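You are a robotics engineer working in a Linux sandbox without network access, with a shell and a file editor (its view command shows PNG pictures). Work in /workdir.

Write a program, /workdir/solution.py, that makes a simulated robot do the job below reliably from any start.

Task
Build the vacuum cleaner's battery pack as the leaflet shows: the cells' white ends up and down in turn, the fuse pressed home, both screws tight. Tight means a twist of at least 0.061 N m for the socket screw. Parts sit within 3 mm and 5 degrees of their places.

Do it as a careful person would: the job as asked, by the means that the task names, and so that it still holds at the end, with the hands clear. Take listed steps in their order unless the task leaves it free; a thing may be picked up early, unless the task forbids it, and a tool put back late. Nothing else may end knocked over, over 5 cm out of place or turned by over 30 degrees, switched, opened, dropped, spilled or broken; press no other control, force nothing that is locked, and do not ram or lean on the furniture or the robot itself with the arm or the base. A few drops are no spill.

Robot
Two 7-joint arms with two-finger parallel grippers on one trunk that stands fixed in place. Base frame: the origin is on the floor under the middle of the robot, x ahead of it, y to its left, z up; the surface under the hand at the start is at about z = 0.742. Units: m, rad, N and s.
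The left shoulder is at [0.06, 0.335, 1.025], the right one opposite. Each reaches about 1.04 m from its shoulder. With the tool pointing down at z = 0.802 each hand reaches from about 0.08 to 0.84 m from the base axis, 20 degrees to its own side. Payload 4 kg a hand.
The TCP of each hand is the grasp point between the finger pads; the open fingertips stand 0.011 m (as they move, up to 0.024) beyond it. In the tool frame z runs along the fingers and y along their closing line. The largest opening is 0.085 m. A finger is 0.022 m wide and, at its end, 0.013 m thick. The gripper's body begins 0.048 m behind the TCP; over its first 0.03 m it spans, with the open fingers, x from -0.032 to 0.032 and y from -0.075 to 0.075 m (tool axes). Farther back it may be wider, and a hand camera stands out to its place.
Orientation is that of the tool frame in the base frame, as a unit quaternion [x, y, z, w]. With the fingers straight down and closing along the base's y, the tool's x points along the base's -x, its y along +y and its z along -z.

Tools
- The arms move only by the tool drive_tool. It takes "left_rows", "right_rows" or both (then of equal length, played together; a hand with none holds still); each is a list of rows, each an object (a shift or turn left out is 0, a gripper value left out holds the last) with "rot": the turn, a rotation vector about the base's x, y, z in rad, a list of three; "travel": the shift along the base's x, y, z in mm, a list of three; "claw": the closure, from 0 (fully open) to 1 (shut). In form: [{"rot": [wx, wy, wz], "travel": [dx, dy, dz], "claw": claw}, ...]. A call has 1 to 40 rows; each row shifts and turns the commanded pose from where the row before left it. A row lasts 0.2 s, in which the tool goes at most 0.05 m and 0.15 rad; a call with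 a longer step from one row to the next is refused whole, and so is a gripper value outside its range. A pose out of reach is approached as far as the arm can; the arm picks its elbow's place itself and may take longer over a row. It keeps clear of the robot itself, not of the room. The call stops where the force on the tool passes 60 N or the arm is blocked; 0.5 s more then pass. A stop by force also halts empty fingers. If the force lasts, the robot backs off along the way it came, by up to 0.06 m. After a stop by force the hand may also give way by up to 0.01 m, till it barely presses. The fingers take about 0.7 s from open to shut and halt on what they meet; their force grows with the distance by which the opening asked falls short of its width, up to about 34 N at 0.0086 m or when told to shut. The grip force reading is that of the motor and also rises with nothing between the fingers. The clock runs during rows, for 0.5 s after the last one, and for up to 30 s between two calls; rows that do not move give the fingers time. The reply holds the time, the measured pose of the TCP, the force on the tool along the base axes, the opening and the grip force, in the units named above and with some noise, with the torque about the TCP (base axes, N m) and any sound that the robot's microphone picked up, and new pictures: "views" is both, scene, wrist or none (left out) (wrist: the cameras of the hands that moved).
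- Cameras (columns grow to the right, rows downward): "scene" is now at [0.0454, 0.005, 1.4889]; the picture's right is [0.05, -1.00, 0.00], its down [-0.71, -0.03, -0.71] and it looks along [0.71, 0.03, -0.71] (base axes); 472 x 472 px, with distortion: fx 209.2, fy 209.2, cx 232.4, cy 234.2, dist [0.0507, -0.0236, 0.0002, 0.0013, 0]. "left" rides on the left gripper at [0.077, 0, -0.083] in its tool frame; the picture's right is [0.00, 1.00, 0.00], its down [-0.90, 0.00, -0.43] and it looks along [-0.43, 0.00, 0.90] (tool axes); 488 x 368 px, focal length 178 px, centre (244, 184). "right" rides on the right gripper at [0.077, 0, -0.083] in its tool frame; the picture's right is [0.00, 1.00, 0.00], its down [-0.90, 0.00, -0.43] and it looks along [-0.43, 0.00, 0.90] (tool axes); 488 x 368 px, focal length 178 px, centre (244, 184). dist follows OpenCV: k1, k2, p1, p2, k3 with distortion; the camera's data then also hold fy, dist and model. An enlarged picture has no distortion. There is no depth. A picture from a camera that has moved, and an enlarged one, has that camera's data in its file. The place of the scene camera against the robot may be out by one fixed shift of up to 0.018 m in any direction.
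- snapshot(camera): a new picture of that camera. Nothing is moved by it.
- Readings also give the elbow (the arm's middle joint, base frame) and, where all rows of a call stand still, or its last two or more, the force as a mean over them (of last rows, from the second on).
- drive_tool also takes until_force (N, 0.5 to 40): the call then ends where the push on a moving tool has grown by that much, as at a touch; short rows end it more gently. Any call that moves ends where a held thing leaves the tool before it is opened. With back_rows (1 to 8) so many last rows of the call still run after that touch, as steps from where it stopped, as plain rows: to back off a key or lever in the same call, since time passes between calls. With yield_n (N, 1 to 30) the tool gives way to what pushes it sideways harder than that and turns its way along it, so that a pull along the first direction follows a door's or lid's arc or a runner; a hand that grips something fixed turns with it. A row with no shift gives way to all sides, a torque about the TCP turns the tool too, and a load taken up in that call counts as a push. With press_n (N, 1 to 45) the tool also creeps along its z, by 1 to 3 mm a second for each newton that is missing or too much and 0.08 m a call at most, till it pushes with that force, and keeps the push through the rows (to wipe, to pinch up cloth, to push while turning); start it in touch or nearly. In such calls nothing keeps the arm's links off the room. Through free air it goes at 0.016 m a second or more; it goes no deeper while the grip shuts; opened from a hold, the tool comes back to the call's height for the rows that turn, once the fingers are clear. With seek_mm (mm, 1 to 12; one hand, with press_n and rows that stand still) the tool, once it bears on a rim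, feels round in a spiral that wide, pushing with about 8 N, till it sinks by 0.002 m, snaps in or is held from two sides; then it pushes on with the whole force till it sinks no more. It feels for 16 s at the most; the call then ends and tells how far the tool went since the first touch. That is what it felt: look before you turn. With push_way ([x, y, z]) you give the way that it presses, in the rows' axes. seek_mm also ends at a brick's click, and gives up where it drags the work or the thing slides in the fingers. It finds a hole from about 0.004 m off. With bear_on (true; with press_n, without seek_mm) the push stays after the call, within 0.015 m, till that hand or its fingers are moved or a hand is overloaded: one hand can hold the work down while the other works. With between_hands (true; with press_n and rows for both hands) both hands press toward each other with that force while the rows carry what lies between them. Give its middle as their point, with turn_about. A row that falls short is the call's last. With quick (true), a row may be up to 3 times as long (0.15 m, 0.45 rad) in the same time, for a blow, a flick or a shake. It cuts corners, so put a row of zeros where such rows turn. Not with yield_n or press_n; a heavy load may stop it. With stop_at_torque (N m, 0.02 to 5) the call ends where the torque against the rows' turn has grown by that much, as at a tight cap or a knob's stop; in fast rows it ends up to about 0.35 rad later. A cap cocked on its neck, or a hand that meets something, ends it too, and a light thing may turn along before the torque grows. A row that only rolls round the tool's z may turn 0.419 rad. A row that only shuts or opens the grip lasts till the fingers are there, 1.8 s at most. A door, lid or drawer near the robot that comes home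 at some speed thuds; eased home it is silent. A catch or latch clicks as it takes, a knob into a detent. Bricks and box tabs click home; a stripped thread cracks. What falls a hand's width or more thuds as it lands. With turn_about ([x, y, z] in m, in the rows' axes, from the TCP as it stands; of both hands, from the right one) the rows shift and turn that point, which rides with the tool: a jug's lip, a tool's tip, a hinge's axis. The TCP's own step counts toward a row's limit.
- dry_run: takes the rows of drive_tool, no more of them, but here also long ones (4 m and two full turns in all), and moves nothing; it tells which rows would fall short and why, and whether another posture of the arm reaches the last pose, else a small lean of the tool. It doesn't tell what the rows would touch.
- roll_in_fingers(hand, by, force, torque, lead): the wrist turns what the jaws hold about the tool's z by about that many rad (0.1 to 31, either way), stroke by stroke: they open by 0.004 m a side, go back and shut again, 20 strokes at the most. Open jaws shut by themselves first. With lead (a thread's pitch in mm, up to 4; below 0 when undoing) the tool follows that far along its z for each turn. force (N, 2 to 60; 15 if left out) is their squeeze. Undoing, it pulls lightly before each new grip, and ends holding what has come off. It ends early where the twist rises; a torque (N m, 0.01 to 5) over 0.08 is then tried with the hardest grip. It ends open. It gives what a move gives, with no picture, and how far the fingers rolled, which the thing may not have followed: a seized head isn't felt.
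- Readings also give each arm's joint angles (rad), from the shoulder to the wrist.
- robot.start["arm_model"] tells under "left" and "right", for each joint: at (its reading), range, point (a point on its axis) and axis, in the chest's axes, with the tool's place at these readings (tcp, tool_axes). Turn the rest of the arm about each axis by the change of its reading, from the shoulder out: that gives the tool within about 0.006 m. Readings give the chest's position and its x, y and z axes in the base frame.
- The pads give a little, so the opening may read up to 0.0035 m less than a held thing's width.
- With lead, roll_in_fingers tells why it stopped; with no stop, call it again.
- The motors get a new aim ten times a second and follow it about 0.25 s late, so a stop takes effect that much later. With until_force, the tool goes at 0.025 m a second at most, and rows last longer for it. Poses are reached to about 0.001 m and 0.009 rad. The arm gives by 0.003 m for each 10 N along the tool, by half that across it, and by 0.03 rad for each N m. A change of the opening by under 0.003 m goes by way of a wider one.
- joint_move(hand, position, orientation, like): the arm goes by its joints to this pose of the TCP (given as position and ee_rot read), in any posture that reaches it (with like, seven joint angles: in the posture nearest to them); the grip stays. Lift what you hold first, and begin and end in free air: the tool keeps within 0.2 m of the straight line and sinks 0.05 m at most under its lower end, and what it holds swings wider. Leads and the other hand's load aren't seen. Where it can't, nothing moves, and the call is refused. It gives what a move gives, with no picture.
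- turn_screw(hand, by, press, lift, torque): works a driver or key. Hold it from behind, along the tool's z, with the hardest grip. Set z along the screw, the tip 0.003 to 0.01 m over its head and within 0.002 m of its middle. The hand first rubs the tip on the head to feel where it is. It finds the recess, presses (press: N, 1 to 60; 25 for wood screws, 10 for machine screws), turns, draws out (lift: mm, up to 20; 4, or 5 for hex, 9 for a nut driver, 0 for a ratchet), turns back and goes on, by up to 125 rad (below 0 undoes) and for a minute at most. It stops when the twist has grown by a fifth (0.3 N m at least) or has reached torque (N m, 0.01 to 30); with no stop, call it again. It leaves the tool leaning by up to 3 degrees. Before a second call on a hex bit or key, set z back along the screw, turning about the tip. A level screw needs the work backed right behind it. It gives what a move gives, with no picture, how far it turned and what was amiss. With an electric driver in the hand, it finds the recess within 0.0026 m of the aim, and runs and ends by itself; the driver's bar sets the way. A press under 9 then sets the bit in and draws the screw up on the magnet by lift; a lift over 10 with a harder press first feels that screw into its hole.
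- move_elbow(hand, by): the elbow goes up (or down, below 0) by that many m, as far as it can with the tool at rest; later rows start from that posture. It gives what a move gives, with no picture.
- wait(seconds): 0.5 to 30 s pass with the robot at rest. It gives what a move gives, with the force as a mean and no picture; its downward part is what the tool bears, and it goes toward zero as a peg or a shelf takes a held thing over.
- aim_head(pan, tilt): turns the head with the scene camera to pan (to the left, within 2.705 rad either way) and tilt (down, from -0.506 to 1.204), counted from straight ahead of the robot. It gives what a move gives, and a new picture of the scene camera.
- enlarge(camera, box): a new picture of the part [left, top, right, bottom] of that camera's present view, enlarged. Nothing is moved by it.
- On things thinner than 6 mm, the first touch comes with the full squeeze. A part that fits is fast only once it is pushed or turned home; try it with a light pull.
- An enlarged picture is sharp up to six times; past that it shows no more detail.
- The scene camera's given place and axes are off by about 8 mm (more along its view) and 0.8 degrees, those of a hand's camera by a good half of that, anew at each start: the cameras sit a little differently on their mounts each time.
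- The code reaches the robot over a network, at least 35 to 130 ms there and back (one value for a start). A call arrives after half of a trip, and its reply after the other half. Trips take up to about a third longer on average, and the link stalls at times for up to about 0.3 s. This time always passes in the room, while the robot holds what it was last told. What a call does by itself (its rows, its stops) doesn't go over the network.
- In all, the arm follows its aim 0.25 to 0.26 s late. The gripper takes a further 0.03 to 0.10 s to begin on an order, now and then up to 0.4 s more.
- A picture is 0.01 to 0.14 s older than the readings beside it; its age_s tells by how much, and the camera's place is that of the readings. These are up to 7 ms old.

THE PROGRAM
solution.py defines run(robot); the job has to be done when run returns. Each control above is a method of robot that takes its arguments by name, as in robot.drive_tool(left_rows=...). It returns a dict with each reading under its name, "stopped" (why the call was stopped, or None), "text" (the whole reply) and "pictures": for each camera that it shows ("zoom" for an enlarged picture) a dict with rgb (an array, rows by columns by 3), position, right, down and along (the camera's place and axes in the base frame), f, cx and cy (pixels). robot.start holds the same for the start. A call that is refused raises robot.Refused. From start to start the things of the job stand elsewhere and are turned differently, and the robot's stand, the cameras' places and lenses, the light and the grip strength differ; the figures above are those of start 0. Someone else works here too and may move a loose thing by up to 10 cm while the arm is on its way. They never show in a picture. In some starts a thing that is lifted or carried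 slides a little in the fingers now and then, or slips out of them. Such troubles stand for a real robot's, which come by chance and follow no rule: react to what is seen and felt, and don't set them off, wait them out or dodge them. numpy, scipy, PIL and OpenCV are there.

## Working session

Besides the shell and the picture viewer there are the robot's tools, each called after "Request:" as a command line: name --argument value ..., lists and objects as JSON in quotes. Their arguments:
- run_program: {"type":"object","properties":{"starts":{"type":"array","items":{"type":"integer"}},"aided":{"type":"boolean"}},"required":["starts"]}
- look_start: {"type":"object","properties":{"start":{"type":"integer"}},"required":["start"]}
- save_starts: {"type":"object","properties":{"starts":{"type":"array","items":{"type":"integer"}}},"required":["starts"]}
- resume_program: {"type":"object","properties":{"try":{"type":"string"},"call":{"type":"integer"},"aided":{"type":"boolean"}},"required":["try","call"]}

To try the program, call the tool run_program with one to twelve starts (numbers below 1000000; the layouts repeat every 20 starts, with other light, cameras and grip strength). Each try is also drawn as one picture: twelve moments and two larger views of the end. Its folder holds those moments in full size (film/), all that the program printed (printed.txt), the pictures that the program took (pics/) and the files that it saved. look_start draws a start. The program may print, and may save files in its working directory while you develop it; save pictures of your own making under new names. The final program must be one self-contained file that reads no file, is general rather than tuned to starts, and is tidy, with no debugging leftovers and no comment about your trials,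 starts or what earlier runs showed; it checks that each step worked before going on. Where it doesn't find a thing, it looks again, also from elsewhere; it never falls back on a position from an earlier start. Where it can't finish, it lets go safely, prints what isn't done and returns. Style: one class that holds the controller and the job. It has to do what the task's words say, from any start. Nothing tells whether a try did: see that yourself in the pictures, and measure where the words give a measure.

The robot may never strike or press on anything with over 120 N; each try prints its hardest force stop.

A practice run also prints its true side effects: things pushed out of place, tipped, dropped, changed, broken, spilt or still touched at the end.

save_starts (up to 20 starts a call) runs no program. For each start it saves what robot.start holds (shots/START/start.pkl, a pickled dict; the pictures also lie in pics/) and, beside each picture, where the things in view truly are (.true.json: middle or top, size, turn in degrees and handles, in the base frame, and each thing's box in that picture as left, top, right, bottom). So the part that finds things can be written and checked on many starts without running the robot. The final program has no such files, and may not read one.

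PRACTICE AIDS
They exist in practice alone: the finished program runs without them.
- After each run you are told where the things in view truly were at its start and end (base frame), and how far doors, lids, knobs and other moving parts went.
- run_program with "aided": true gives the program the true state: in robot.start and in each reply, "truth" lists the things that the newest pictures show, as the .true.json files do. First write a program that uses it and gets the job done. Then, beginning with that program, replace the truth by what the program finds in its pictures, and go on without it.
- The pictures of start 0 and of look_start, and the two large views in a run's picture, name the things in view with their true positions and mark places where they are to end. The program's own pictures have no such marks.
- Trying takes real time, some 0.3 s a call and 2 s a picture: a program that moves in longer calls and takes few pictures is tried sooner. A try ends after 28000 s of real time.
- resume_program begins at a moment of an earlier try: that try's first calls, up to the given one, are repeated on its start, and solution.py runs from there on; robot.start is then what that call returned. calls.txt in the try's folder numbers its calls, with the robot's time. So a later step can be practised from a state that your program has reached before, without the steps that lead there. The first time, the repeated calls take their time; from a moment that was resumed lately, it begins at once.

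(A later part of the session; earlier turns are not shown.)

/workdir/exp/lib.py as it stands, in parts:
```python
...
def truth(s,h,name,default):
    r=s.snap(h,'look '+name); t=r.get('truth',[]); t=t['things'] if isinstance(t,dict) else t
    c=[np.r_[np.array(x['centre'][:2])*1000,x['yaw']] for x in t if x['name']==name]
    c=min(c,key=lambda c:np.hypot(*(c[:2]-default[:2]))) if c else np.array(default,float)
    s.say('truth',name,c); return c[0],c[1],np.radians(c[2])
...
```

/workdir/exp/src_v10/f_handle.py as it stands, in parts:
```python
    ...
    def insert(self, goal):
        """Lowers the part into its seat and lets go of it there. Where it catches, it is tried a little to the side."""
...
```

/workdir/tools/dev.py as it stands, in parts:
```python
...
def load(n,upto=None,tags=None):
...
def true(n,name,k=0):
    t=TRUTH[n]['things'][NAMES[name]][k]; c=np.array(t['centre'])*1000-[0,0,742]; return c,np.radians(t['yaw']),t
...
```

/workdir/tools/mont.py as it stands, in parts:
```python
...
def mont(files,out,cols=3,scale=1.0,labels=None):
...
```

View /workdir/tmp/a.png

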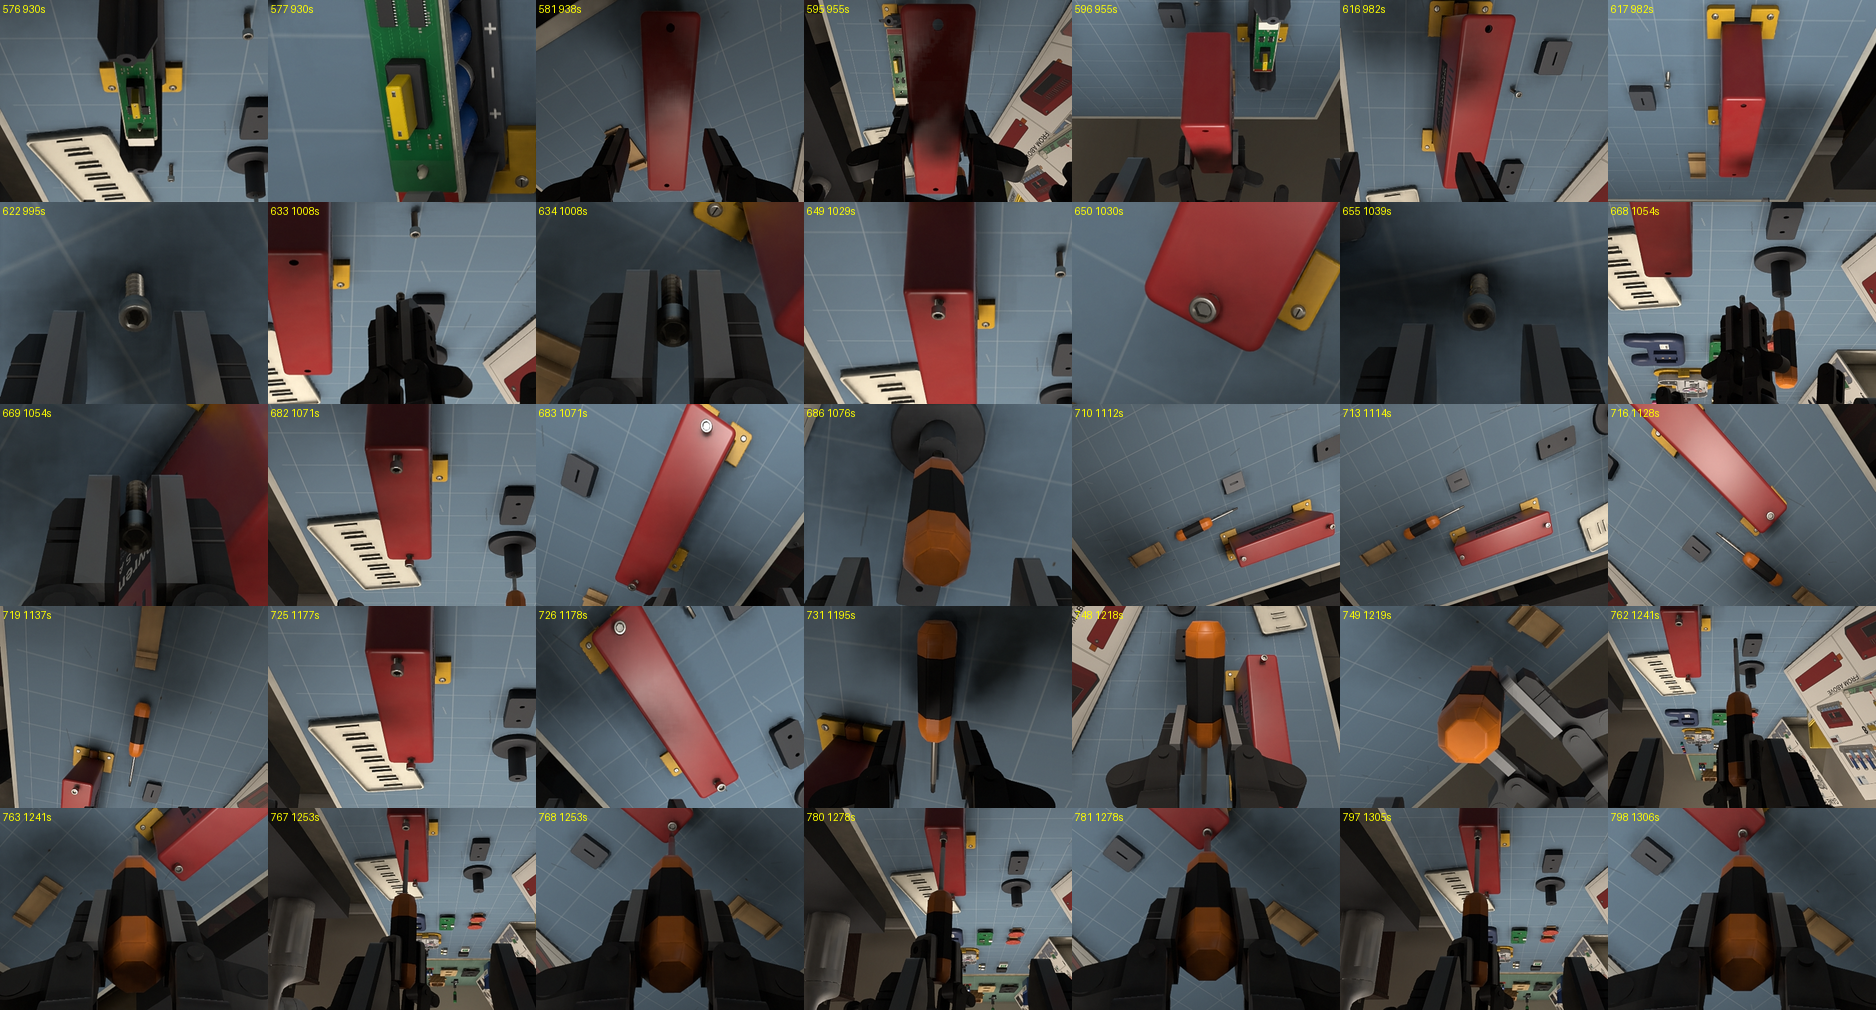

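Request:
run_program --starts '[229,230,232,233]'

```text
start 229: the program ran to its end; ended at 1697 s after 995 calls; force stops 0; side effects: none; picture: runs/043_start229/film.png
truly, at the start (base frame, m): lower cell carrier middle [0.495, 0.419, 0.748], turned 112.0 degrees; pack cell middle [0.555, -0.095, 0.755], turned -105.0 degrees; pack cell middle [0.547, -0.127, 0.755], turned -105.0 degrees; pack cell middle [0.538, -0.158, 0.755], turned -105.0 degrees; pack cell middle [0.53, -0.19, 0.755], turned -105.0 degrees; pack cell middle [0.521, -0.222, 0.755], turned -105.0 degrees; pack cell middle [0.513, -0.254, 0.755], turned -105.0 degrees; upper cell carrier middle [0.612, 0.193, 0.75], turned 94.0 degrees; protection board middle [0.699, 0.355, 0.747], turned -33.0 degrees; pack hood middle [0.468, 0.136, 0.787], turned -81.0 degrees; pack fuse middle [0.742, 0.032, 0.744], turned -54.0 degrees; socket screw middle [0.594, -0.037, 0.752], turned 162.0 degrees; socket screw middle [0.474, -0.003, 0.752], turned 93.0 degrees; hex screwdriver middle [0.662, -0.129, 0.823], turned -85.0 degrees; new cell tray middle [0.534, -0.174, 0.747], turned -105.0 degrees; board rest middle [0.6, 0.345, 0.748], turned -90.0 degrees
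truly, at the end (base frame, m): lower cell carrier middle [0.546, 0.106, 0.752], turned 90.0 degrees; pack cell middle [0.546, 0.159, 0.781], turned -1.0 degrees; pack cell middle [0.546, 0.116, 0.781], turned -2.0 degrees; pack cell middle [0.545, 0.074, 0.781], turned -1.0 degrees; upper cell carrier middle [0.546, 0.106, 0.815], turned -90.0 degrees; protection board middle [0.546, 0.106, 0.821], turned -90.0 degrees; pack hood middle [0.546, 0.106, 0.797], turned -90.0 degrees; pack fuse middle [0.546, 0.121, 0.828], turned -90.0 degrees; socket screw middle [0.546, 0.031, 0.836], turned 142.0 degrees; socket screw middle [0.546, 0.181, 0.836], turned 106.0 degrees; hex screwdriver middle [0.664, -0.128, 0.823], turned -81.0 degrees; board rest middle [0.6, 0.345, 0.748], turned -90.0 degrees; screwdriver stand middle [0.663, -0.13, 0.765], turned -85.0 degrees; new cell tray middle [0.534, -0.174, 0.747], turned -105.0 degrees; screw block middle [0.655, -0.045, 0.748], turned -90.0 degrees; fuse block middle [0.665, 0.145, 0.747], turned -90.0 degrees
Setback in tighten screw 1: the right hand does not get to its place
The battery pack is built.

start 230: the program ran to its end; ended at 1734 s after 963 calls; force stops 0; side effects: none; picture: runs/043_start230/film.png
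truly, at the start (base frame, m): lower cell carrier middle [0.609, 0.147, 0.748], turned 78.0 degrees; pack cell middle [0.398, -0.184, 0.755], turned -85.0 degrees; pack cell middle [0.401, -0.217, 0.755], turned -85.0 degrees; pack cell middle [0.403, -0.25, 0.755], turned -85.0 degrees; pack cell middle [0.406, -0.283, 0.755], turned -85.0 degrees; pack cell middle [0.409, -0.316, 0.755], turned -85.0 degrees; pack cell middle [0.411, -0.349, 0.755], turned -85.0 degrees; upper cell carrier middle [0.292, 0.035, 0.75], turned -59.0 degrees; protection board middle [0.352, 0.181, 0.747], turned -177.0 degrees; pack hood middle [0.527, 0.184, 0.787], turned 88.0 degrees; pack fuse middle [0.569, -0.146, 0.744], turned -149.0 degrees; socket screw middle [0.317, -0.136, 0.752], turned -81.0 degrees; hex screwdriver middle [0.531, -0.251, 0.823], turned -92.0 degrees; screwdriver stand middle [0.532, -0.252, 0.765], turned -92.0 degrees; new cell tray middle [0.405, -0.266, 0.747], turned -85.0 degrees; screw block middle [0.505, -0.145, 0.748], turned -90.0 degrees
truly, at the end (base frame, m): lower cell carrier middle [0.396, 0.005, 0.752], turned 90.0 degrees; pack cell middle [0.396, 0.058, 0.781], turned 0.0 degrees; pack cell middle [0.396, 0.015, 0.781], turned 0.0 degrees; pack cell middle [0.395, -0.027, 0.781], turned 0.0 degrees; pack cell middle [0.396, 0.036, 0.781], turned -179.0 degrees; pack cell middle [0.396, -0.005, 0.781], turned 180.0 degrees; pack cell middle [0.396, -0.047, 0.781], turned -180.0 degrees; upper cell carrier middle [0.396, 0.005, 0.815], turned -90.0 degrees; protection board middle [0.396, 0.005, 0.821], turned -90.0 degrees; pack hood middle [0.395, 0.006, 0.797], turned 90.0 degrees; pack fuse middle [0.396, 0.018, 0.828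], turned -91.0 degrees; socket screw middle [0.396, 0.081, 0.836], turned -75.0 degrees; hex screwdriver middle [0.53, -0.251, 0.822], turned -92.0 degrees; board rest middle [0.45, 0.245, 0.748], turned -90.0 degrees; new cell tray middle [0.405, -0.267, 0.747], turned -85.0 degrees; screwdriver stand middle [0.532, -0.252, 0.765], turned -92.0 degrees
Setback in install lower carrier: the lower carrier is not where it was
The battery pack is built.

start 232: the program ran to its end; ended at 1809 s after 996 calls; force stops 0; side effects: none; picture: runs/043_start232/film.png
truly, at the start (base frame, m): lower cell carrier middle [0.666, 0.315, 0.748], turned -102.0 degrees; pack cell middle [0.364, -0.141, 0.755], turned -87.0 degrees; pack cell middle [0.366, -0.174, 0.755], turned -87.0 degrees; pack cell middle [0.367, -0.207, 0.755], turned -87.0 degrees; pack cell middle [0.369, -0.24, 0.755], turned -87.0 degrees; pack cell middle [0.371, -0.273, 0.755], turned -87.0 degrees; pack cell middle [0.373, -0.306, 0.755], turned -87.0 degrees; upper cell carrier middle [0.369, 0.379, 0.75], turned -64.0 degrees; protection board middle [0.673, 0.027, 0.747], turned -92.0 degrees; pack hood middle [0.567, 0.329, 0.787], turned -102.0 degrees; pack fuse middle [0.506, 0.1, 0.744], turned 164.0 degrees; socket screw middle [0.382, 0.049, 0.752], turned 78.0 degrees; board rest middle [0.5, 0.295, 0.748], turned -90.0 degrees; hex screwdriver middle [0.631, -0.188, 0.823], turned -75.0 degrees; screw block middle [0.555, -0.095, 0.748], turned -90.0 degrees; new cell tray middle [0.368, -0.224, 0.747], turned -87.0 degrees
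truly, at the end (base frame, m): lower cell carrier middle [0.445, 0.056, 0.752], turned -90.0 degrees; upper cell carrier middle [0.446, 0.056, 0.815], turned -90.0 degrees; protection board middle [0.445, 0.057, 0.821], turned -91.0 degrees; pack hood middle [0.446, 0.056, 0.797], turned -90.0 degrees; pack fuse middle [0.446, 0.07, 0.828], turned -90.0 degrees; socket screw middle [0.446, -0.019, 0.836], turned 125.0 degrees; hex screwdriver middle [0.63, -0.188, 0.822], turned -76.0 degrees; board rest middle [0.5, 0.295, 0.748], turned -90.0 degrees; new cell tray middle [0.368, -0.224, 0.747], turned -87.0 degrees; screw block middle [0.555, -0.095, 0.748], turned -90.0 degrees; screwdriver stand middle [0.632, -0.189, 0.765], turned -75.0 degrees; fuse block middle [0.565, 0.095, 0.747], turned -90.0 degrees; pack base middle [0.446, 0.062, 0.79], turned -90.0 degrees; rubber contact sheet middle [0.6, -0.49, 0.755], turned -90.0 degrees; game pad board middle [0.51, -0.54, 0.758], turned -90.0 degrees
Setback in install screw 2: the screw 2 is not where it was
The battery pack is built.

start 233: the program ran to its end; ended at 1694 s after 981 calls; force stops 0; side effects: none; picture: runs/043_start233/film.png
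truly, at the start (base frame, m): lower cell carrier middle [0.308, 0.238, 0.748], turned 59.0 degrees; pack cell middle [0.322, -0.196, 0.755], turned -82.0 degrees; pack cell middle [0.327, -0.228, 0.755], turned -82.0 degrees; pack cell middle [0.331, -0.261, 0.755], turned -82.0 degrees; pack cell middle [0.336, -0.294, 0.755], turned -82.0 degrees; pack cell middle [0.34, -0.326, 0.755], turned -82.0 degrees; pack cell middle [0.345, -0.359, 0.755], turned -82.0 degrees; upper cell carrier middle [0.55, 0.202, 0.75], turned 103.0 degrees; protection board middle [0.317, 0.197, 0.756], turned 33.0 degrees; pack hood middle [0.464, 0.239, 0.787], turned -86.0 degrees; pack fuse middle [0.549, -0.007, 0.744], turned 145.0 degrees; socket screw middle [0.29, 0.008, 0.752], turned 24.0 degrees; socket screw middle [0.396, 0.002, 0.752], turned -93.0 degrees; hex screwdriver middle [0.467, -0.256, 0.823], turned -89.0 degrees; screwdriver stand middle [0.468, -0.258, 0.765], turned -89.0 degrees; fuse block middle [0.465, 0.045, 0.747], turned -90.0 degrees
truly, at the end (base frame, m): lower cell carrier middle [0.346, 0.005, 0.752], turned 90.0 degrees; pack cell middle [0.346, 0.058, 0.781], turned 1.0 degrees; pack cell middle [0.346, 0.015, 0.781], turned 1.0 degrees; pack cell middle [0.346, -0.027, 0.781], turned 0.0 degrees; pack cell middle [0.346, 0.037, 0.781], turned 180.0 degrees; pack cell middle [0.346, -0.005, 0.781], turned 180.0 degrees; upper cell carrier middle [0.346, 0.005, 0.815], turned -90.0 degrees; protection board middle [0.347, 0.005, 0.821], turned -90.0 degrees; pack hood middle [0.346, 0.006, 0.797], turned -90.0 degrees; pack fuse middle [0.347, 0.018, 0.828], turned 90.0 degrees; socket screw middle [0.346, 0.081, 0.836], turned 46.0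 degrees; hex screwdriver middle [0.467, -0.258, 0.822], turned -89.0 degrees; board rest middle [0.4, 0.245, 0.748], turned -90.0 degrees; new cell tray middle [0.333, -0.277, 0.747], turned -82.0 degrees; screwdriver stand middle [0.468, -0.258, 0.765], turned -89.0 degrees; screw block middle [0.455, -0.145, 0.748], turned -90.0 degrees
The battery pack is built.
```

```bash
cd /workdir; cat > tmp/seq.py <<'EOF'
import cv2,glob,numpy as np,sys
sys.path.insert(0,'/workdir/tools'); from mont import mont
def pics(run):
    L=[l.split() for l in open(f'/workdir/runs/{run}/calls.txt')]
    T=[(int(l[0]),float(l[1])) for l in L if l[3]=='enlarge']
    fs=sorted(glob.glob(f'/workdir/runs/{run}/pics/*_zoom.png'),key=lambda f:int(f.split('/')[-1].split('_')[0]))
    return [(f,n,t) for f,(n,t) in zip(fs,T)]
if __name__=='__main__':
    run,a,b=sys.argv[1],float(sys.argv[2]),float(sys.argv[3])
    S=[p for p in pics(run) if a<p[2]<b]
    mont([f for f,n,t in S],'/workdir/tmp/a.png',7,.55,[f"{f.split('/')[-1][:-9]} c{n} {t:.0f}s" for f,n,t in S])
EOF
python tmp/seq.py 043_start229 1080 1420
```

```text
(no output)
```

View /workdir/tmp/a.png

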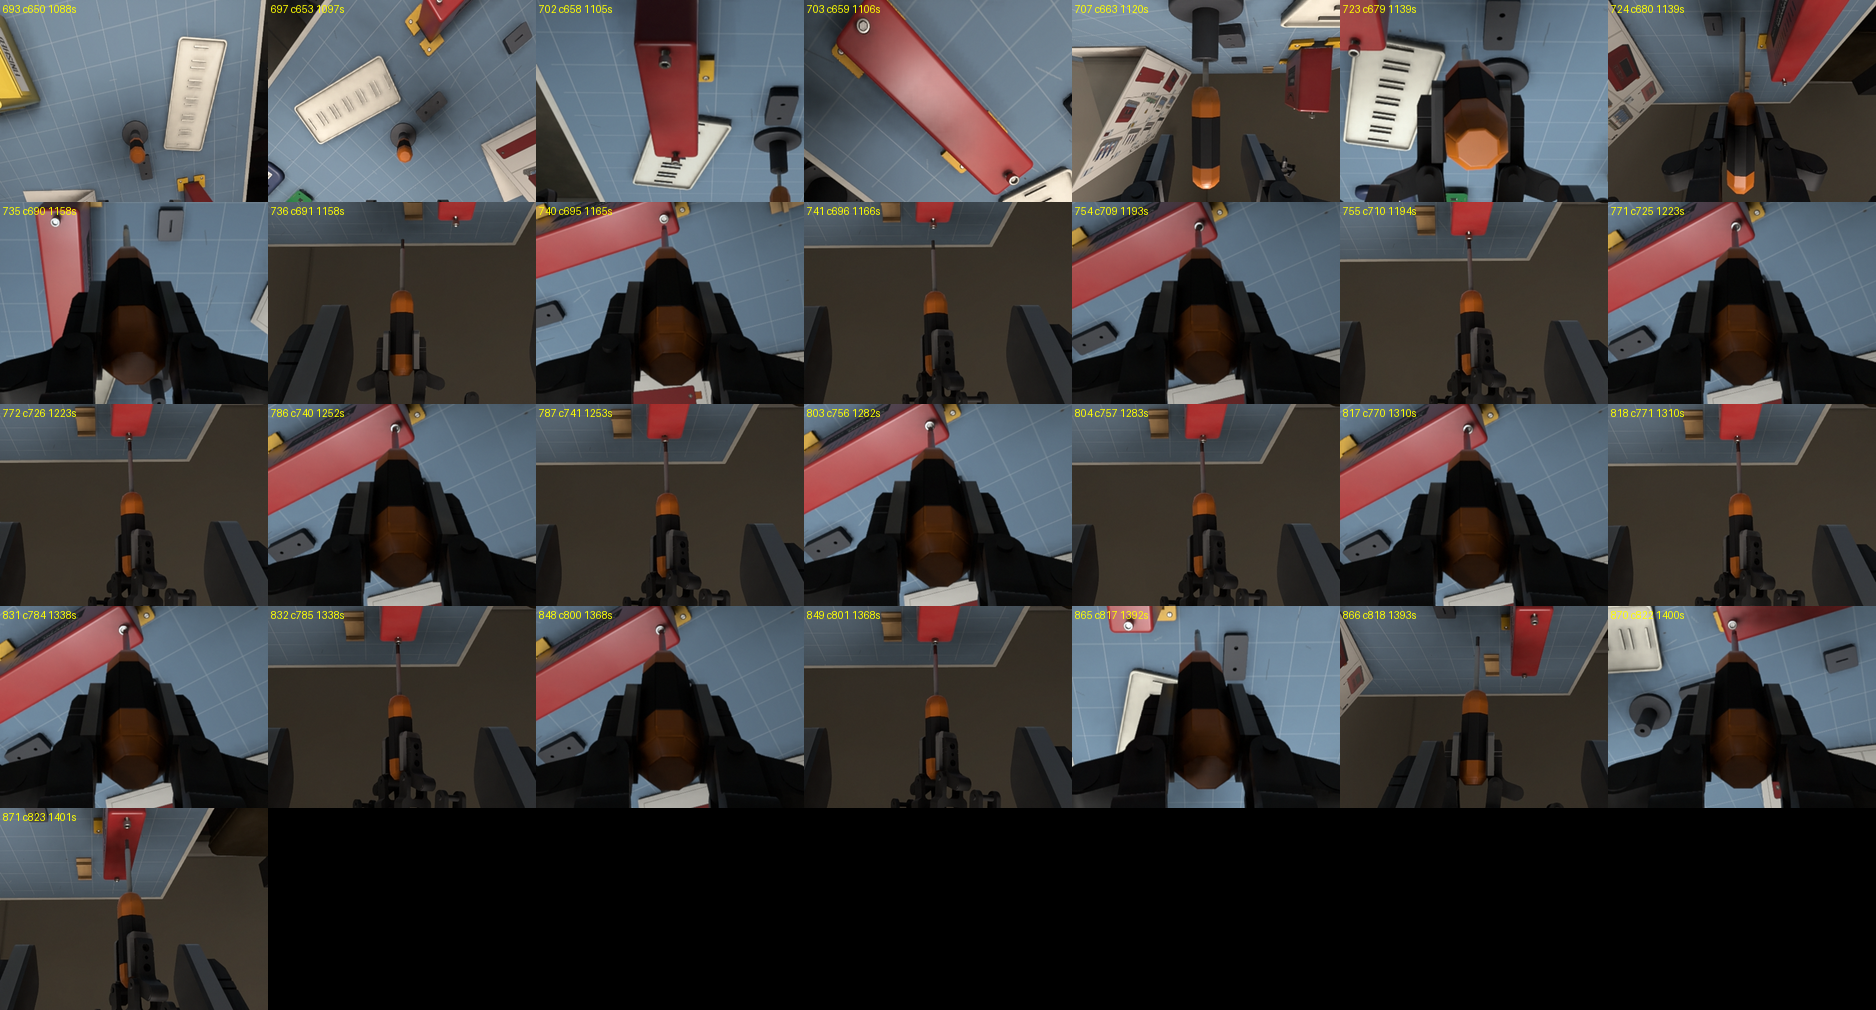

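```bash
cd /workdir; cat > tmp/chk.py <<'EOF'
import sys; sys.path.insert(0,'/workdir/tmp')
from seq import *
import json
def share(f,test):
    im=cv2.imread(f).astype(float)+8; b,g,r=im[...,0],im[...,1],im[...,2]; return test(r,g,b).mean()
out=[];lab=[]
for run in sys.argv[1:]:
    P=pics(run)
    pairs=[(P[i],P[i+1]) for i in range(len(P)-1) if P[i+1][1]==P[i][1]+1 and P[i][2]>200]
    blue=lambda r,g,b:(b>2*r)&(b>1.5*g); red=lambda r,g,b:(r>1.9*g)&(r>1.9*b)&(g<1.25*b); green=lambda r,g,b:(g>1.5*r)&(g>1.2*b); yel=lambda r,g,b:(r>2*b)&(g>1.8*b)
    def z(p): return json.load(open(p[0][:-3]+'json'))
    for a,b in pairs: pass
    print(run,[(a[0].split('/')[-1][:-9],round(a[2])) for a,b in pairs][:0])
    # check_pack pairs: followed by a single picture (a pick)
    idx={p[1]:k for k,p in enumerate(P)}
    checks=[(a,b) for a,b in pairs if idx[b[1]]+2<len(P) and P[idx[b[1]]+2][1]!=P[idx[b[1]]+1][1]+1]
    print([round(a[2]) for a,b in checks])
    sel=[checks[6],checks[7],checks[9]] if len(checks)>9 else checks[-3:]
    for a,b in sel:
        f=max((a,b),key=lambda p:-np.array(z(p)['along'])[2]); out.append(f[0]); lab.append(f'{run[-3:]} {f[2]:.0f}s')
    ends=[p for p in pairs if p[0][1]<P[-6][1]][-1]
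    f=min(ends,key=lambda p:-np.array(z(p)['along'])[2]); out.append(f[0]); lab.append(f'{run[-3:]} {f[2]:.0f}s')
mont(out,'/workdir/tmp/a.png',8,.5,lab)
EOF
python tmp/chk.py 042_start220 042_start226 042_start231 042_start238 043_start229 043_start230 043_start232 043_start233
```

```text
042_start220 []
[255, 325, 393, 458, 523, 585, 651, 696, 739, 860, 904, 939, 976, 1452]
042_start226 []
[256, 328, 404, 479, 558, 628, 697, 749, 826, 934, 987, 1036, 1086, 1583]
042_start231 []
[282, 354, 424, 503, 576, 646, 713, 771, 819, 930, 982, 1029, 1071, 1177, 1685]
042_start238 []
[324, 396, 469, 541, 608, 669, 738, 785, 835, 913, 964, 1003, 1054, 1543]
043_start229 []
[278, 346, 418, 492, 556, 622, 691, 747, 793, 899, 945, 996, 1042, 1105, 1591]
043_start230 []
[309, 385, 467, 542, 617, 693, 763, 831, 885, 968, 1019, 1066, 1132, 1650]
043_start232 []
[277, 353, 425, 504, 575, 647, 718, 804, 858, 1003, 1054, 1099, 1157, 1217, 1722]
043_start233 []
[292, 366, 438, 512, 580, 651, 720, 841, 894, 972, 1020, 1064, 1110, 1598]
```

View /workdir/tmp/a.png

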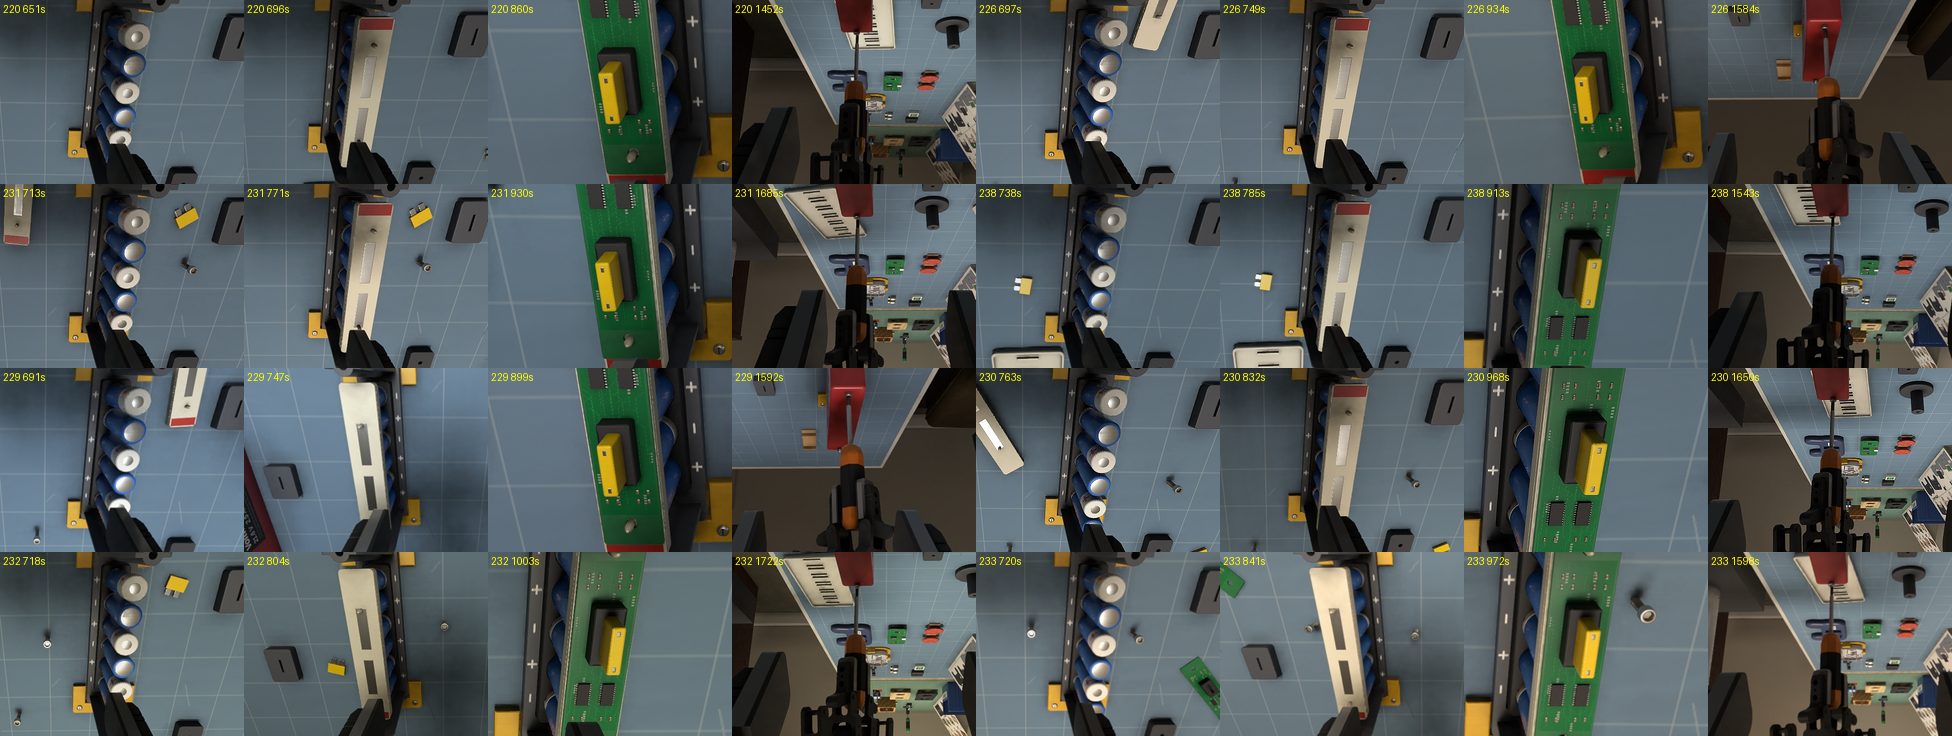

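Request:
run_program --starts '[224,235,236,239]'

```text
start 224: the program ran to its end; ended at 1560 s after 892 calls; force stops 0; side effects: none; picture: runs/044_start224/film.png
truly, at the start (base frame, m): lower cell carrier middle [0.299, 0.193, 0.748], turned -101.0 degrees; pack cell middle [0.323, -0.133, 0.755], turned -70.0 degrees; pack cell middle [0.335, -0.164, 0.755], turned -70.0 degrees; pack cell middle [0.346, -0.195, 0.755], turned -70.0 degrees; pack cell middle [0.358, -0.226, 0.755], turned -70.0 degrees; pack cell middle [0.369, -0.257, 0.755], turned -70.0 degrees; pack cell middle [0.38, -0.288, 0.755], turned -70.0 degrees; upper cell carrier middle [0.358, 0.242, 0.75], turned -93.0 degrees; protection board middle [0.557, 0.109, 0.758], turned -122.0 degrees; pack hood middle [0.564, 0.307, 0.787], turned -98.0 degrees; pack fuse middle [0.333, 0.043, 0.744], turned -84.0 degrees; hex screwdriver middle [0.564, -0.214, 0.823], turned -95.0 degrees; board rest middle [0.45, 0.295, 0.748], turned -90.0 degrees; new cell tray middle [0.352, -0.211, 0.747], turned -70.0 degrees; screw block middle [0.505, -0.095, 0.748], turned -90.0 degrees; screwdriver stand middle [0.564, -0.215, 0.765], turned -95.0 degrees
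truly, at the end (base frame, m): lower cell carrier middle [0.396, 0.056, 0.752], turned -90.0 degrees; pack cell middle [0.396, 0.108, 0.781], turned -1.0 degrees; pack cell middle [0.396, 0.066, 0.781], turned 0.0 degrees; pack cell middle [0.396, 0.024, 0.781], turned -1.0 degrees; pack cell middle [0.397, 0.087, 0.781], turned 178.0 degrees; upper cell carrier middle [0.396, 0.055, 0.815], turned -90.0 degrees; protection board middle [0.396, 0.055, 0.821], turned -90.0 degrees; pack hood middle [0.396, 0.056, 0.797], turned -90.0 degrees; pack fuse middle [0.396, 0.068, 0.828], turned 89.0 degrees; hex screwdriver middle [0.563, -0.217, 0.822], turned -95.0 degrees; board rest middle [0.45, 0.295, 0.748], turned -90.0 degrees; new cell tray middle [0.352, -0.211, 0.747], turned -70.0 degrees; screw block middle [0.505, -0.095, 0.748], turned -90.0 degrees; screwdriver stand middle [0.564, -0.215, 0.765], turned -95.0 degrees; fuse block middle [0.537, 0.121, 0.747], turned -60.0 degrees; pack base middle [0.396, 0.062, 0.79], turned -90.0 degrees
The battery pack is built.

start 235: the program ran to its end; ended at 1812 s after 1014 calls; force stops 0; side effects: none; picture: runs/044_start235/film.png
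truly, at the start (base frame, m): lower cell carrier middle [0.417, 0.164, 0.748], turned -96.0 degrees; pack cell middle [0.482, -0.262, 0.755], turned -107.0 degrees; pack cell middle [0.472, -0.294, 0.755], turned -107.0 degrees; pack cell middle [0.463, -0.325, 0.755], turned -107.0 degrees; pack cell middle [0.453, -0.357, 0.755], turned -107.0 degrees; pack cell middle [0.443, -0.388, 0.755], turned -107.0 degrees; pack cell middle [0.434, -0.42, 0.755], turned -107.0 degrees; upper cell carrier middle [0.504, 0.208, 0.75], turned -91.0 degrees; protection board middle [0.415, 0.07, 0.755], turned -74.0 degrees; pack hood middle [0.631, 0.266, 0.787], turned -90.0 degrees; pack fuse middle [0.511, -0.18, 0.744], turned -80.0 degrees; socket screw middle [0.602, -0.087, 0.752], turned -140.0 degrees; socket screw middle [0.407, -0.073, 0.752], turned 102.0 degrees; hex screwdriver middle [0.601, -0.299, 0.823], turned -110.0 degrees; board rest middle [0.55, 0.195, 0.748], turned -90.0 degrees; new cell tray middle [0.458, -0.341, 0.747], turned -107.0 degrees
truly, at the end (base frame, m): lower cell carrier middle [0.496, -0.045, 0.752], turned -90.0 degrees; pack cell middle [0.496, 0.007, 0.781], turned -1.0 degrees; upper cell carrier middle [0.496, -0.045, 0.815], turned -90.0 degrees; protection board middle [0.496, -0.045, 0.821], turned -90.0 degrees; pack hood middle [0.496, -0.045, 0.797], turned -90.0 degrees; socket screw middle [0.495, -0.12, 0.836], turned 169.0 degrees; socket screw middle [0.496, 0.03, 0.836], turned 155.0 degrees; hex screwdriver middle [0.6, -0.301, 0.822], turned -111.0 degrees; screwdriver stand middle [0.6, -0.301, 0.765], turned -110.0 degrees; board rest middle [0.55, 0.195, 0.748], turned -90.0 degrees; new cell tray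 middle [0.458, -0.341, 0.747], turned -107.0 degrees; screw block middle [0.605, -0.195, 0.748], turned -90.0 degrees; fuse block middle [0.615, -0.005, 0.747], turned -90.0 degrees; pack base middle [0.495, -0.038, 0.79], turned -90.0 degrees; leaflet middle [0.835, -0.097, 0.875], turned -98.0 degrees; rubber contact sheet middle [0.65, -0.59, 0.755], turned -90.0 degrees
Setback in install lower carrier: the lower carrier does not lie in the fingers as it should
Setback in install board: the board is not where it was
The battery pack is built.

start 236: the program ran to its end; ended at 1618 s after 883 calls; force stops 0; side effects: none; picture: runs/044_start236/film.png
truly, at the start (base frame, m): lower cell carrier middle [0.414, 0.485, 0.748], turned -3.0 degrees; pack cell middle [0.444, -0.028, 0.755], turned -86.0 degrees; pack cell middle [0.446, -0.061, 0.755], turned -86.0 degrees; pack cell middle [0.448, -0.094, 0.755], turned -86.0 degrees; pack cell middle [0.451, -0.127, 0.755], turned -86.0 degrees; pack cell middle [0.453, -0.159, 0.755], turned -86.0 degrees; pack cell middle [0.455, -0.192, 0.755], turned -86.0 degrees; upper cell carrier middle [0.364, 0.178, 0.75], turned -68.0 degrees; protection board middle [0.385, 0.378, 0.747], turned -20.0 degrees; pack hood middle [0.543, 0.303, 0.787], turned 5.0 degrees; pack fuse middle [0.597, 0.124, 0.744], turned 113.0 degrees; socket screw middle [0.51, 0.074, 0.752], turned 139.0 degrees; socket screw middle [0.619, 0.065, 0.752], turned -95.0 degrees; hex screwdriver middle [0.579, -0.098, 0.823], turned -76.0 degrees; board rest middle [0.5, 0.395, 0.748], turned -90.0 degrees; screwdriver stand middle [0.58, -0.099, 0.765], turned -76.0 degrees
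truly, at the end (base frame, m): lower cell carrier middle [0.446, 0.155, 0.752], turned 90.0 degrees; pack cell middle [0.446, 0.207, 0.781], turned 0.0 degrees; pack cell middle [0.446, 0.165, 0.781], turned 0.0 degrees; upper cell carrier middle [0.446, 0.155, 0.815], turned -90.0 degrees; protection board middle [0.447, 0.155, 0.821], turned -90.0 degrees; pack hood middle [0.445, 0.155, 0.797], turned 90.0 degrees; pack fuse middle [0.447, 0.169, 0.828], turned 91.0 degrees; socket screw middle [0.446, 0.229, 0.836], turned -166.0 degrees; socket screw middle [0.446, 0.079, 0.836], turned -117.0 degrees; hex screwdriver middle [0.579, -0.1, 0.823], turned -75.0 degrees; board rest middle [0.5, 0.395, 0.748], turned -90.0 degrees; new cell tray middle [0.45, -0.11, 0.747], turned -86.0 degrees; screwdriver stand middle [0.579, -0.1, 0.765], turned -75.0 degrees; screw block middle [0.555, 0.005, 0.748], turned -90.0 degrees; fuse block middle [0.565, 0.195, 0.747], turned -90.0 degrees; pack base middle [0.446, 0.161, 0.79], turned -90.0 degrees
The battery pack is built.

start 239: the program ran to its end; ended at 1648 s after 927 calls; force stops 0; side effects: none; picture: runs/044_start239/film.png
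truly, at the start (base frame, m): lower cell carrier middle [0.417, 0.39, 0.748], turned 86.0 degrees; pack cell middle [0.421, -0.058, 0.755], turned -81.0 degrees; pack cell middle [0.426, -0.09, 0.755], turned -81.0 degrees; pack cell middle [0.431, -0.123, 0.755], turned -81.0 degrees; pack cell middle [0.436, -0.156, 0.755], turned -81.0 degrees; pack cell middle [0.441, -0.188, 0.755], turned -81.0 degrees; pack cell middle [0.446, -0.221, 0.755], turned -81.0 degrees; upper cell carrier middle [0.485, 0.333, 0.75], turned -76.0 degrees; protection board middle [0.575, 0.119, 0.754], turned 52.0 degrees; pack hood middle [0.668, 0.288, 0.787], turned -109.0 degrees; pack fuse middle [0.687, 0.131, 0.744], turned 74.0 degrees; socket screw middle [0.426, 0.062, 0.752], turned -151.0 degrees; socket screw middle [0.418, 0.09, 0.752], turned 72.0 degrees; board rest middle [0.55, 0.345, 0.748], turned -90.0 degrees; pack base middle [0.495, 0.112, 0.79], turned -90.0 degrees; fuse block middle [0.615, 0.145, 0.747], turned -90.0 degrees
truly, at the end (base frame, m): lower cell carrier middle [0.496, 0.105, 0.752], turned 90.0 degrees; pack cell middle [0.496, 0.157, 0.781], turned 0.0 degrees; pack cell middle [0.496, 0.115, 0.781], turned 1.0 degrees; pack cell middle [0.496, 0.073, 0.781], turned 1.0 degrees; pack cell middle [0.496, 0.136, 0.781], turned -179.0 degrees; upper cell carrier middle [0.496, 0.105, 0.815], turned -90.0 degrees; protection board middle [0.496, 0.104, 0.821], turned -89.0 degrees; pack hood middle [0.495, 0.105, 0.797], turned -90.0 degrees; pack fuse middle [0.496, 0.118, 0.828], turned -89.0 degrees; socket screw middle [0.496, 0.03, 0.836], turned 90.0 degrees; socket screw middle [0.496, 0.18, 0.836], turned 47.0 degrees; hex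 screwdriver middle [0.703, -0.108, 0.822], turned -120.0 degrees; board rest middle [0.55, 0.345, 0.748], turned -90.0 degrees; new cell tray middle [0.434, -0.144, 0.747], turned -82.0 degrees; screw block middle [0.605, -0.045, 0.748], turned -90.0 degrees; screwdriver stand middle [0.703, -0.108, 0.765], turned -121.0 degrees
Setback in install fuse: the fuse is not where it was
The battery pack is built.
```

```bash
cd /workdir; python tmp/chk.py 044_start224 044_start235 044_start236 044_start239; python - <<'EOF'
import json,glob
for f in glob.glob('/workdir/shots/4/**/*.true.json',recursive=True):
    d=json.load(open(f)); T=d['things'] if isinstance(d,dict) else d
    print([(t['name'],t.get('centre'),t.get('yaw')) for t in T if 'fuse block' in t['name']])
EOF
cat > tmp/scr.py <<'EOF'
import sys; sys.path.insert(0,'/workdir/tmp')
from seq import *
import json
BASE={'042_start220':(.545,.056),'042_start226':(.446,.155),'042_start231':(.396,.105),'042_start238':(.446,.056),'043_start229':(.546,.106),'043_start230':(.395,.006),'043_start232':(.446,.056),'043_start233':(.346,.006),'044_start224':(.396,.056),'044_start235':(.496,-.045),'044_start236':(.445,.155),'044_start239':(.495,.105)}
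out=[];lab=[]
for run,(x,y) in BASE.items():
    P=pics(run); pairs=[(P[i],P[i+1]) for i in range(len(P)-1) if P[i+1][1]==P[i][1]+1 and P[i][2]>1000 and i<len(P)-6]
    cam=lambda p:{k:np.array(v) for k,v in json.load(open(p[0][:-3]+'json')).items()}
    for s in (1,-1):
        H=np.array([x,y+s*.075,.8435]); mine=[]
        for pr in pairs:
            top=max(pr,key=lambda p:-cam(p)['along'][2]); side=pr[0] if top is pr[1] else pr[1]; c=cam(top)
            tcp=c['position']-.077*np.r_[-c['down'][:2]/np.linalg.norm(c['down'][:2]),0]
            if np.linalg.norm(tcp[:2]-H[:2])<.012 and abs(c['along'][2]+.903)<.03: mine.append(side)
        for p in (mine[0],mine[-1]):
            c=cam(p); d=H-c['position']; z=d@c['along']; u,v=c['cx']+c['f']*(d@c['right'])/z,c['cy']+c['f']*(d@c['down'])/z; k=150/(c['f']*.03/z)
            im=cv2.warpAffine(cv2.imread(p[0])[...,::-1],np.array([[-k,0,75+k*u],[0,-k,75+k*v]]),(150,150),flags=cv2.INTER_CUBIC)
            out.append((255*(im/255)**.6).astype(np.uint8)); lab.append(f'{run[-3:]} s{(3-s)//2} {p[2]:.0f}s n={len(mine)}')
mont(out,'/workdir/tmp/b.png',12,1,lab)
EOF
python tmp/scr.py
```

```text
044_start224 []
[273, 342, 412, 484, 552, 620, 691, 742, 788, 871, 920, 962, 1004, 1484]
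044_start235 []
[260, 393, 468, 539, 615, 685, 753, 821, 872, 944, 994, 1121, 1172, 1218, 1265, 1740]
044_start236 []
[290, 358, 427, 503, 569, 641, 706, 758, 809, 896, 950, 997, 1045, 1530]
044_start239 []
[276, 366, 437, 510, 582, 645, 716, 768, 819, 873, 956, 1005, 1045, 1090, 1573]
[]
[]
[]
```

View /workdir/tmp/a.png

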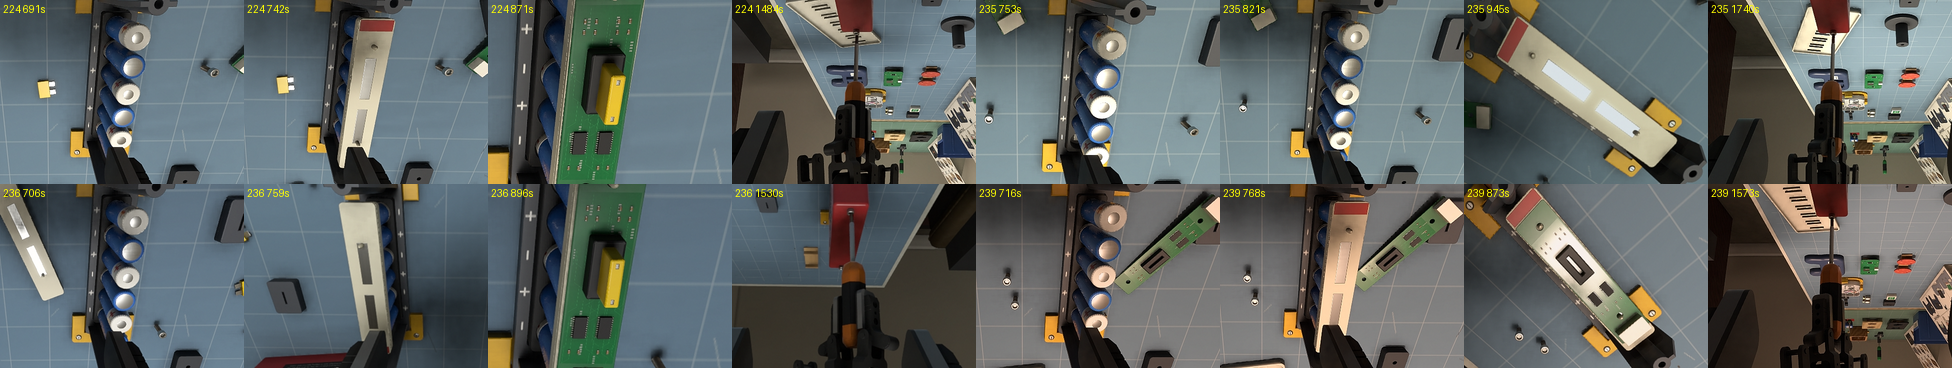

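View /workdir/tmp/b.png

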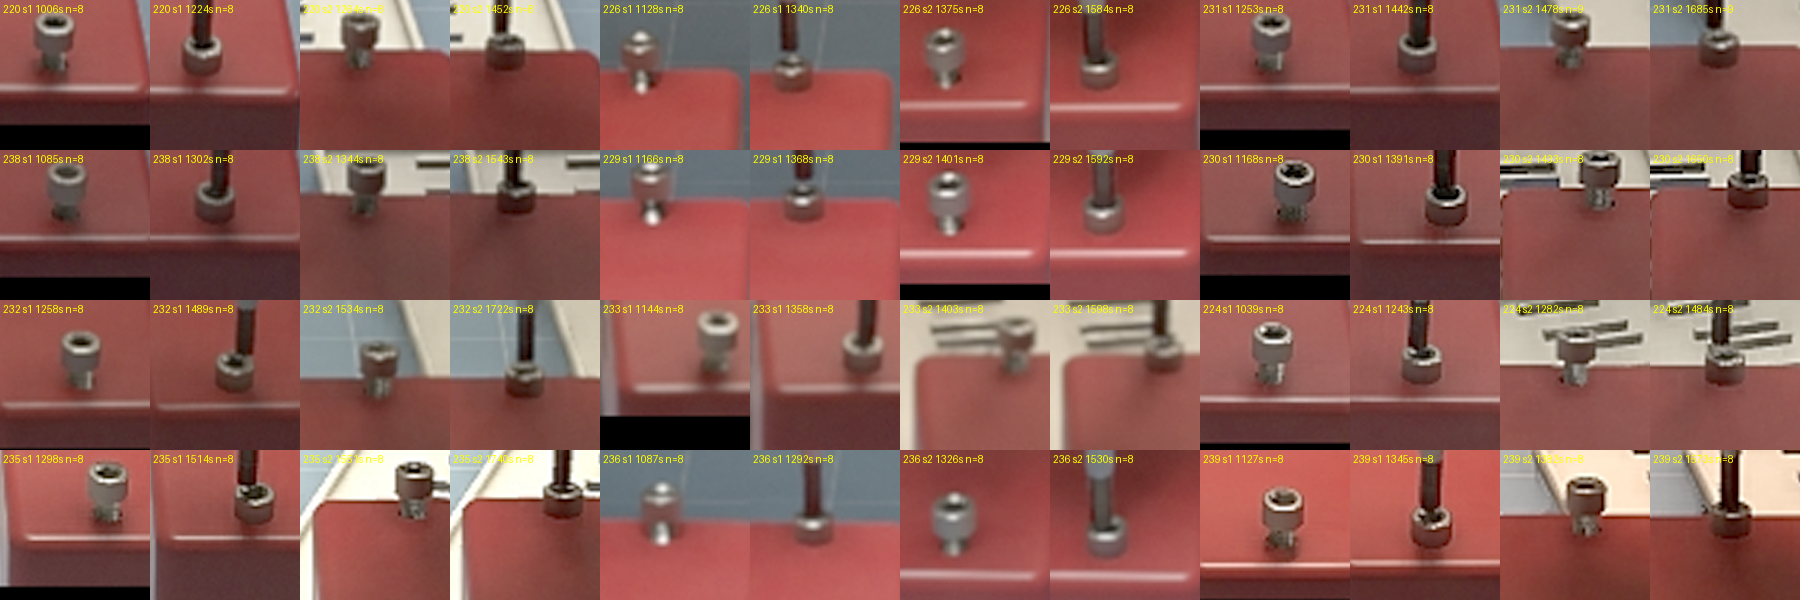

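```bash
cd /workdir; python - <<'EOF'
import sys; sys.path.insert(0,'/workdir/tmp')
from seq import *
A=[p for p in pics('044_start235') if 150<p[2]<345]+[p for p in pics('044_start235') if 1118<p[2]<1125]
P=pics('044_start224'); B=[P[10],P[15],P[17]]+[p for p in P if 745<p[2]<800]
mont([p[0] for p in A+B],'/workdir/tmp/a.png',7,.55,[f"{p[0].split('/')[3][-3:]} {p[2]:.0f}s" for p in A+B])
import pickle
T=pickle.load(open('/workdir/tmp/truth.pkl','rb')); print({k:(v[0]['centre'],v[0]['yaw']) for k,v in T[4]['things'].items() if 'block' in k or 'board' in k})
EOF
```

```text
{'protection board': ([0.557, 0.109, 0.758], -122.0), 'screw block': ([0.505, -0.095, 0.748], -90.0), 'game pad board': ([0.46, -0.54, 0.758], -90.0)}
```

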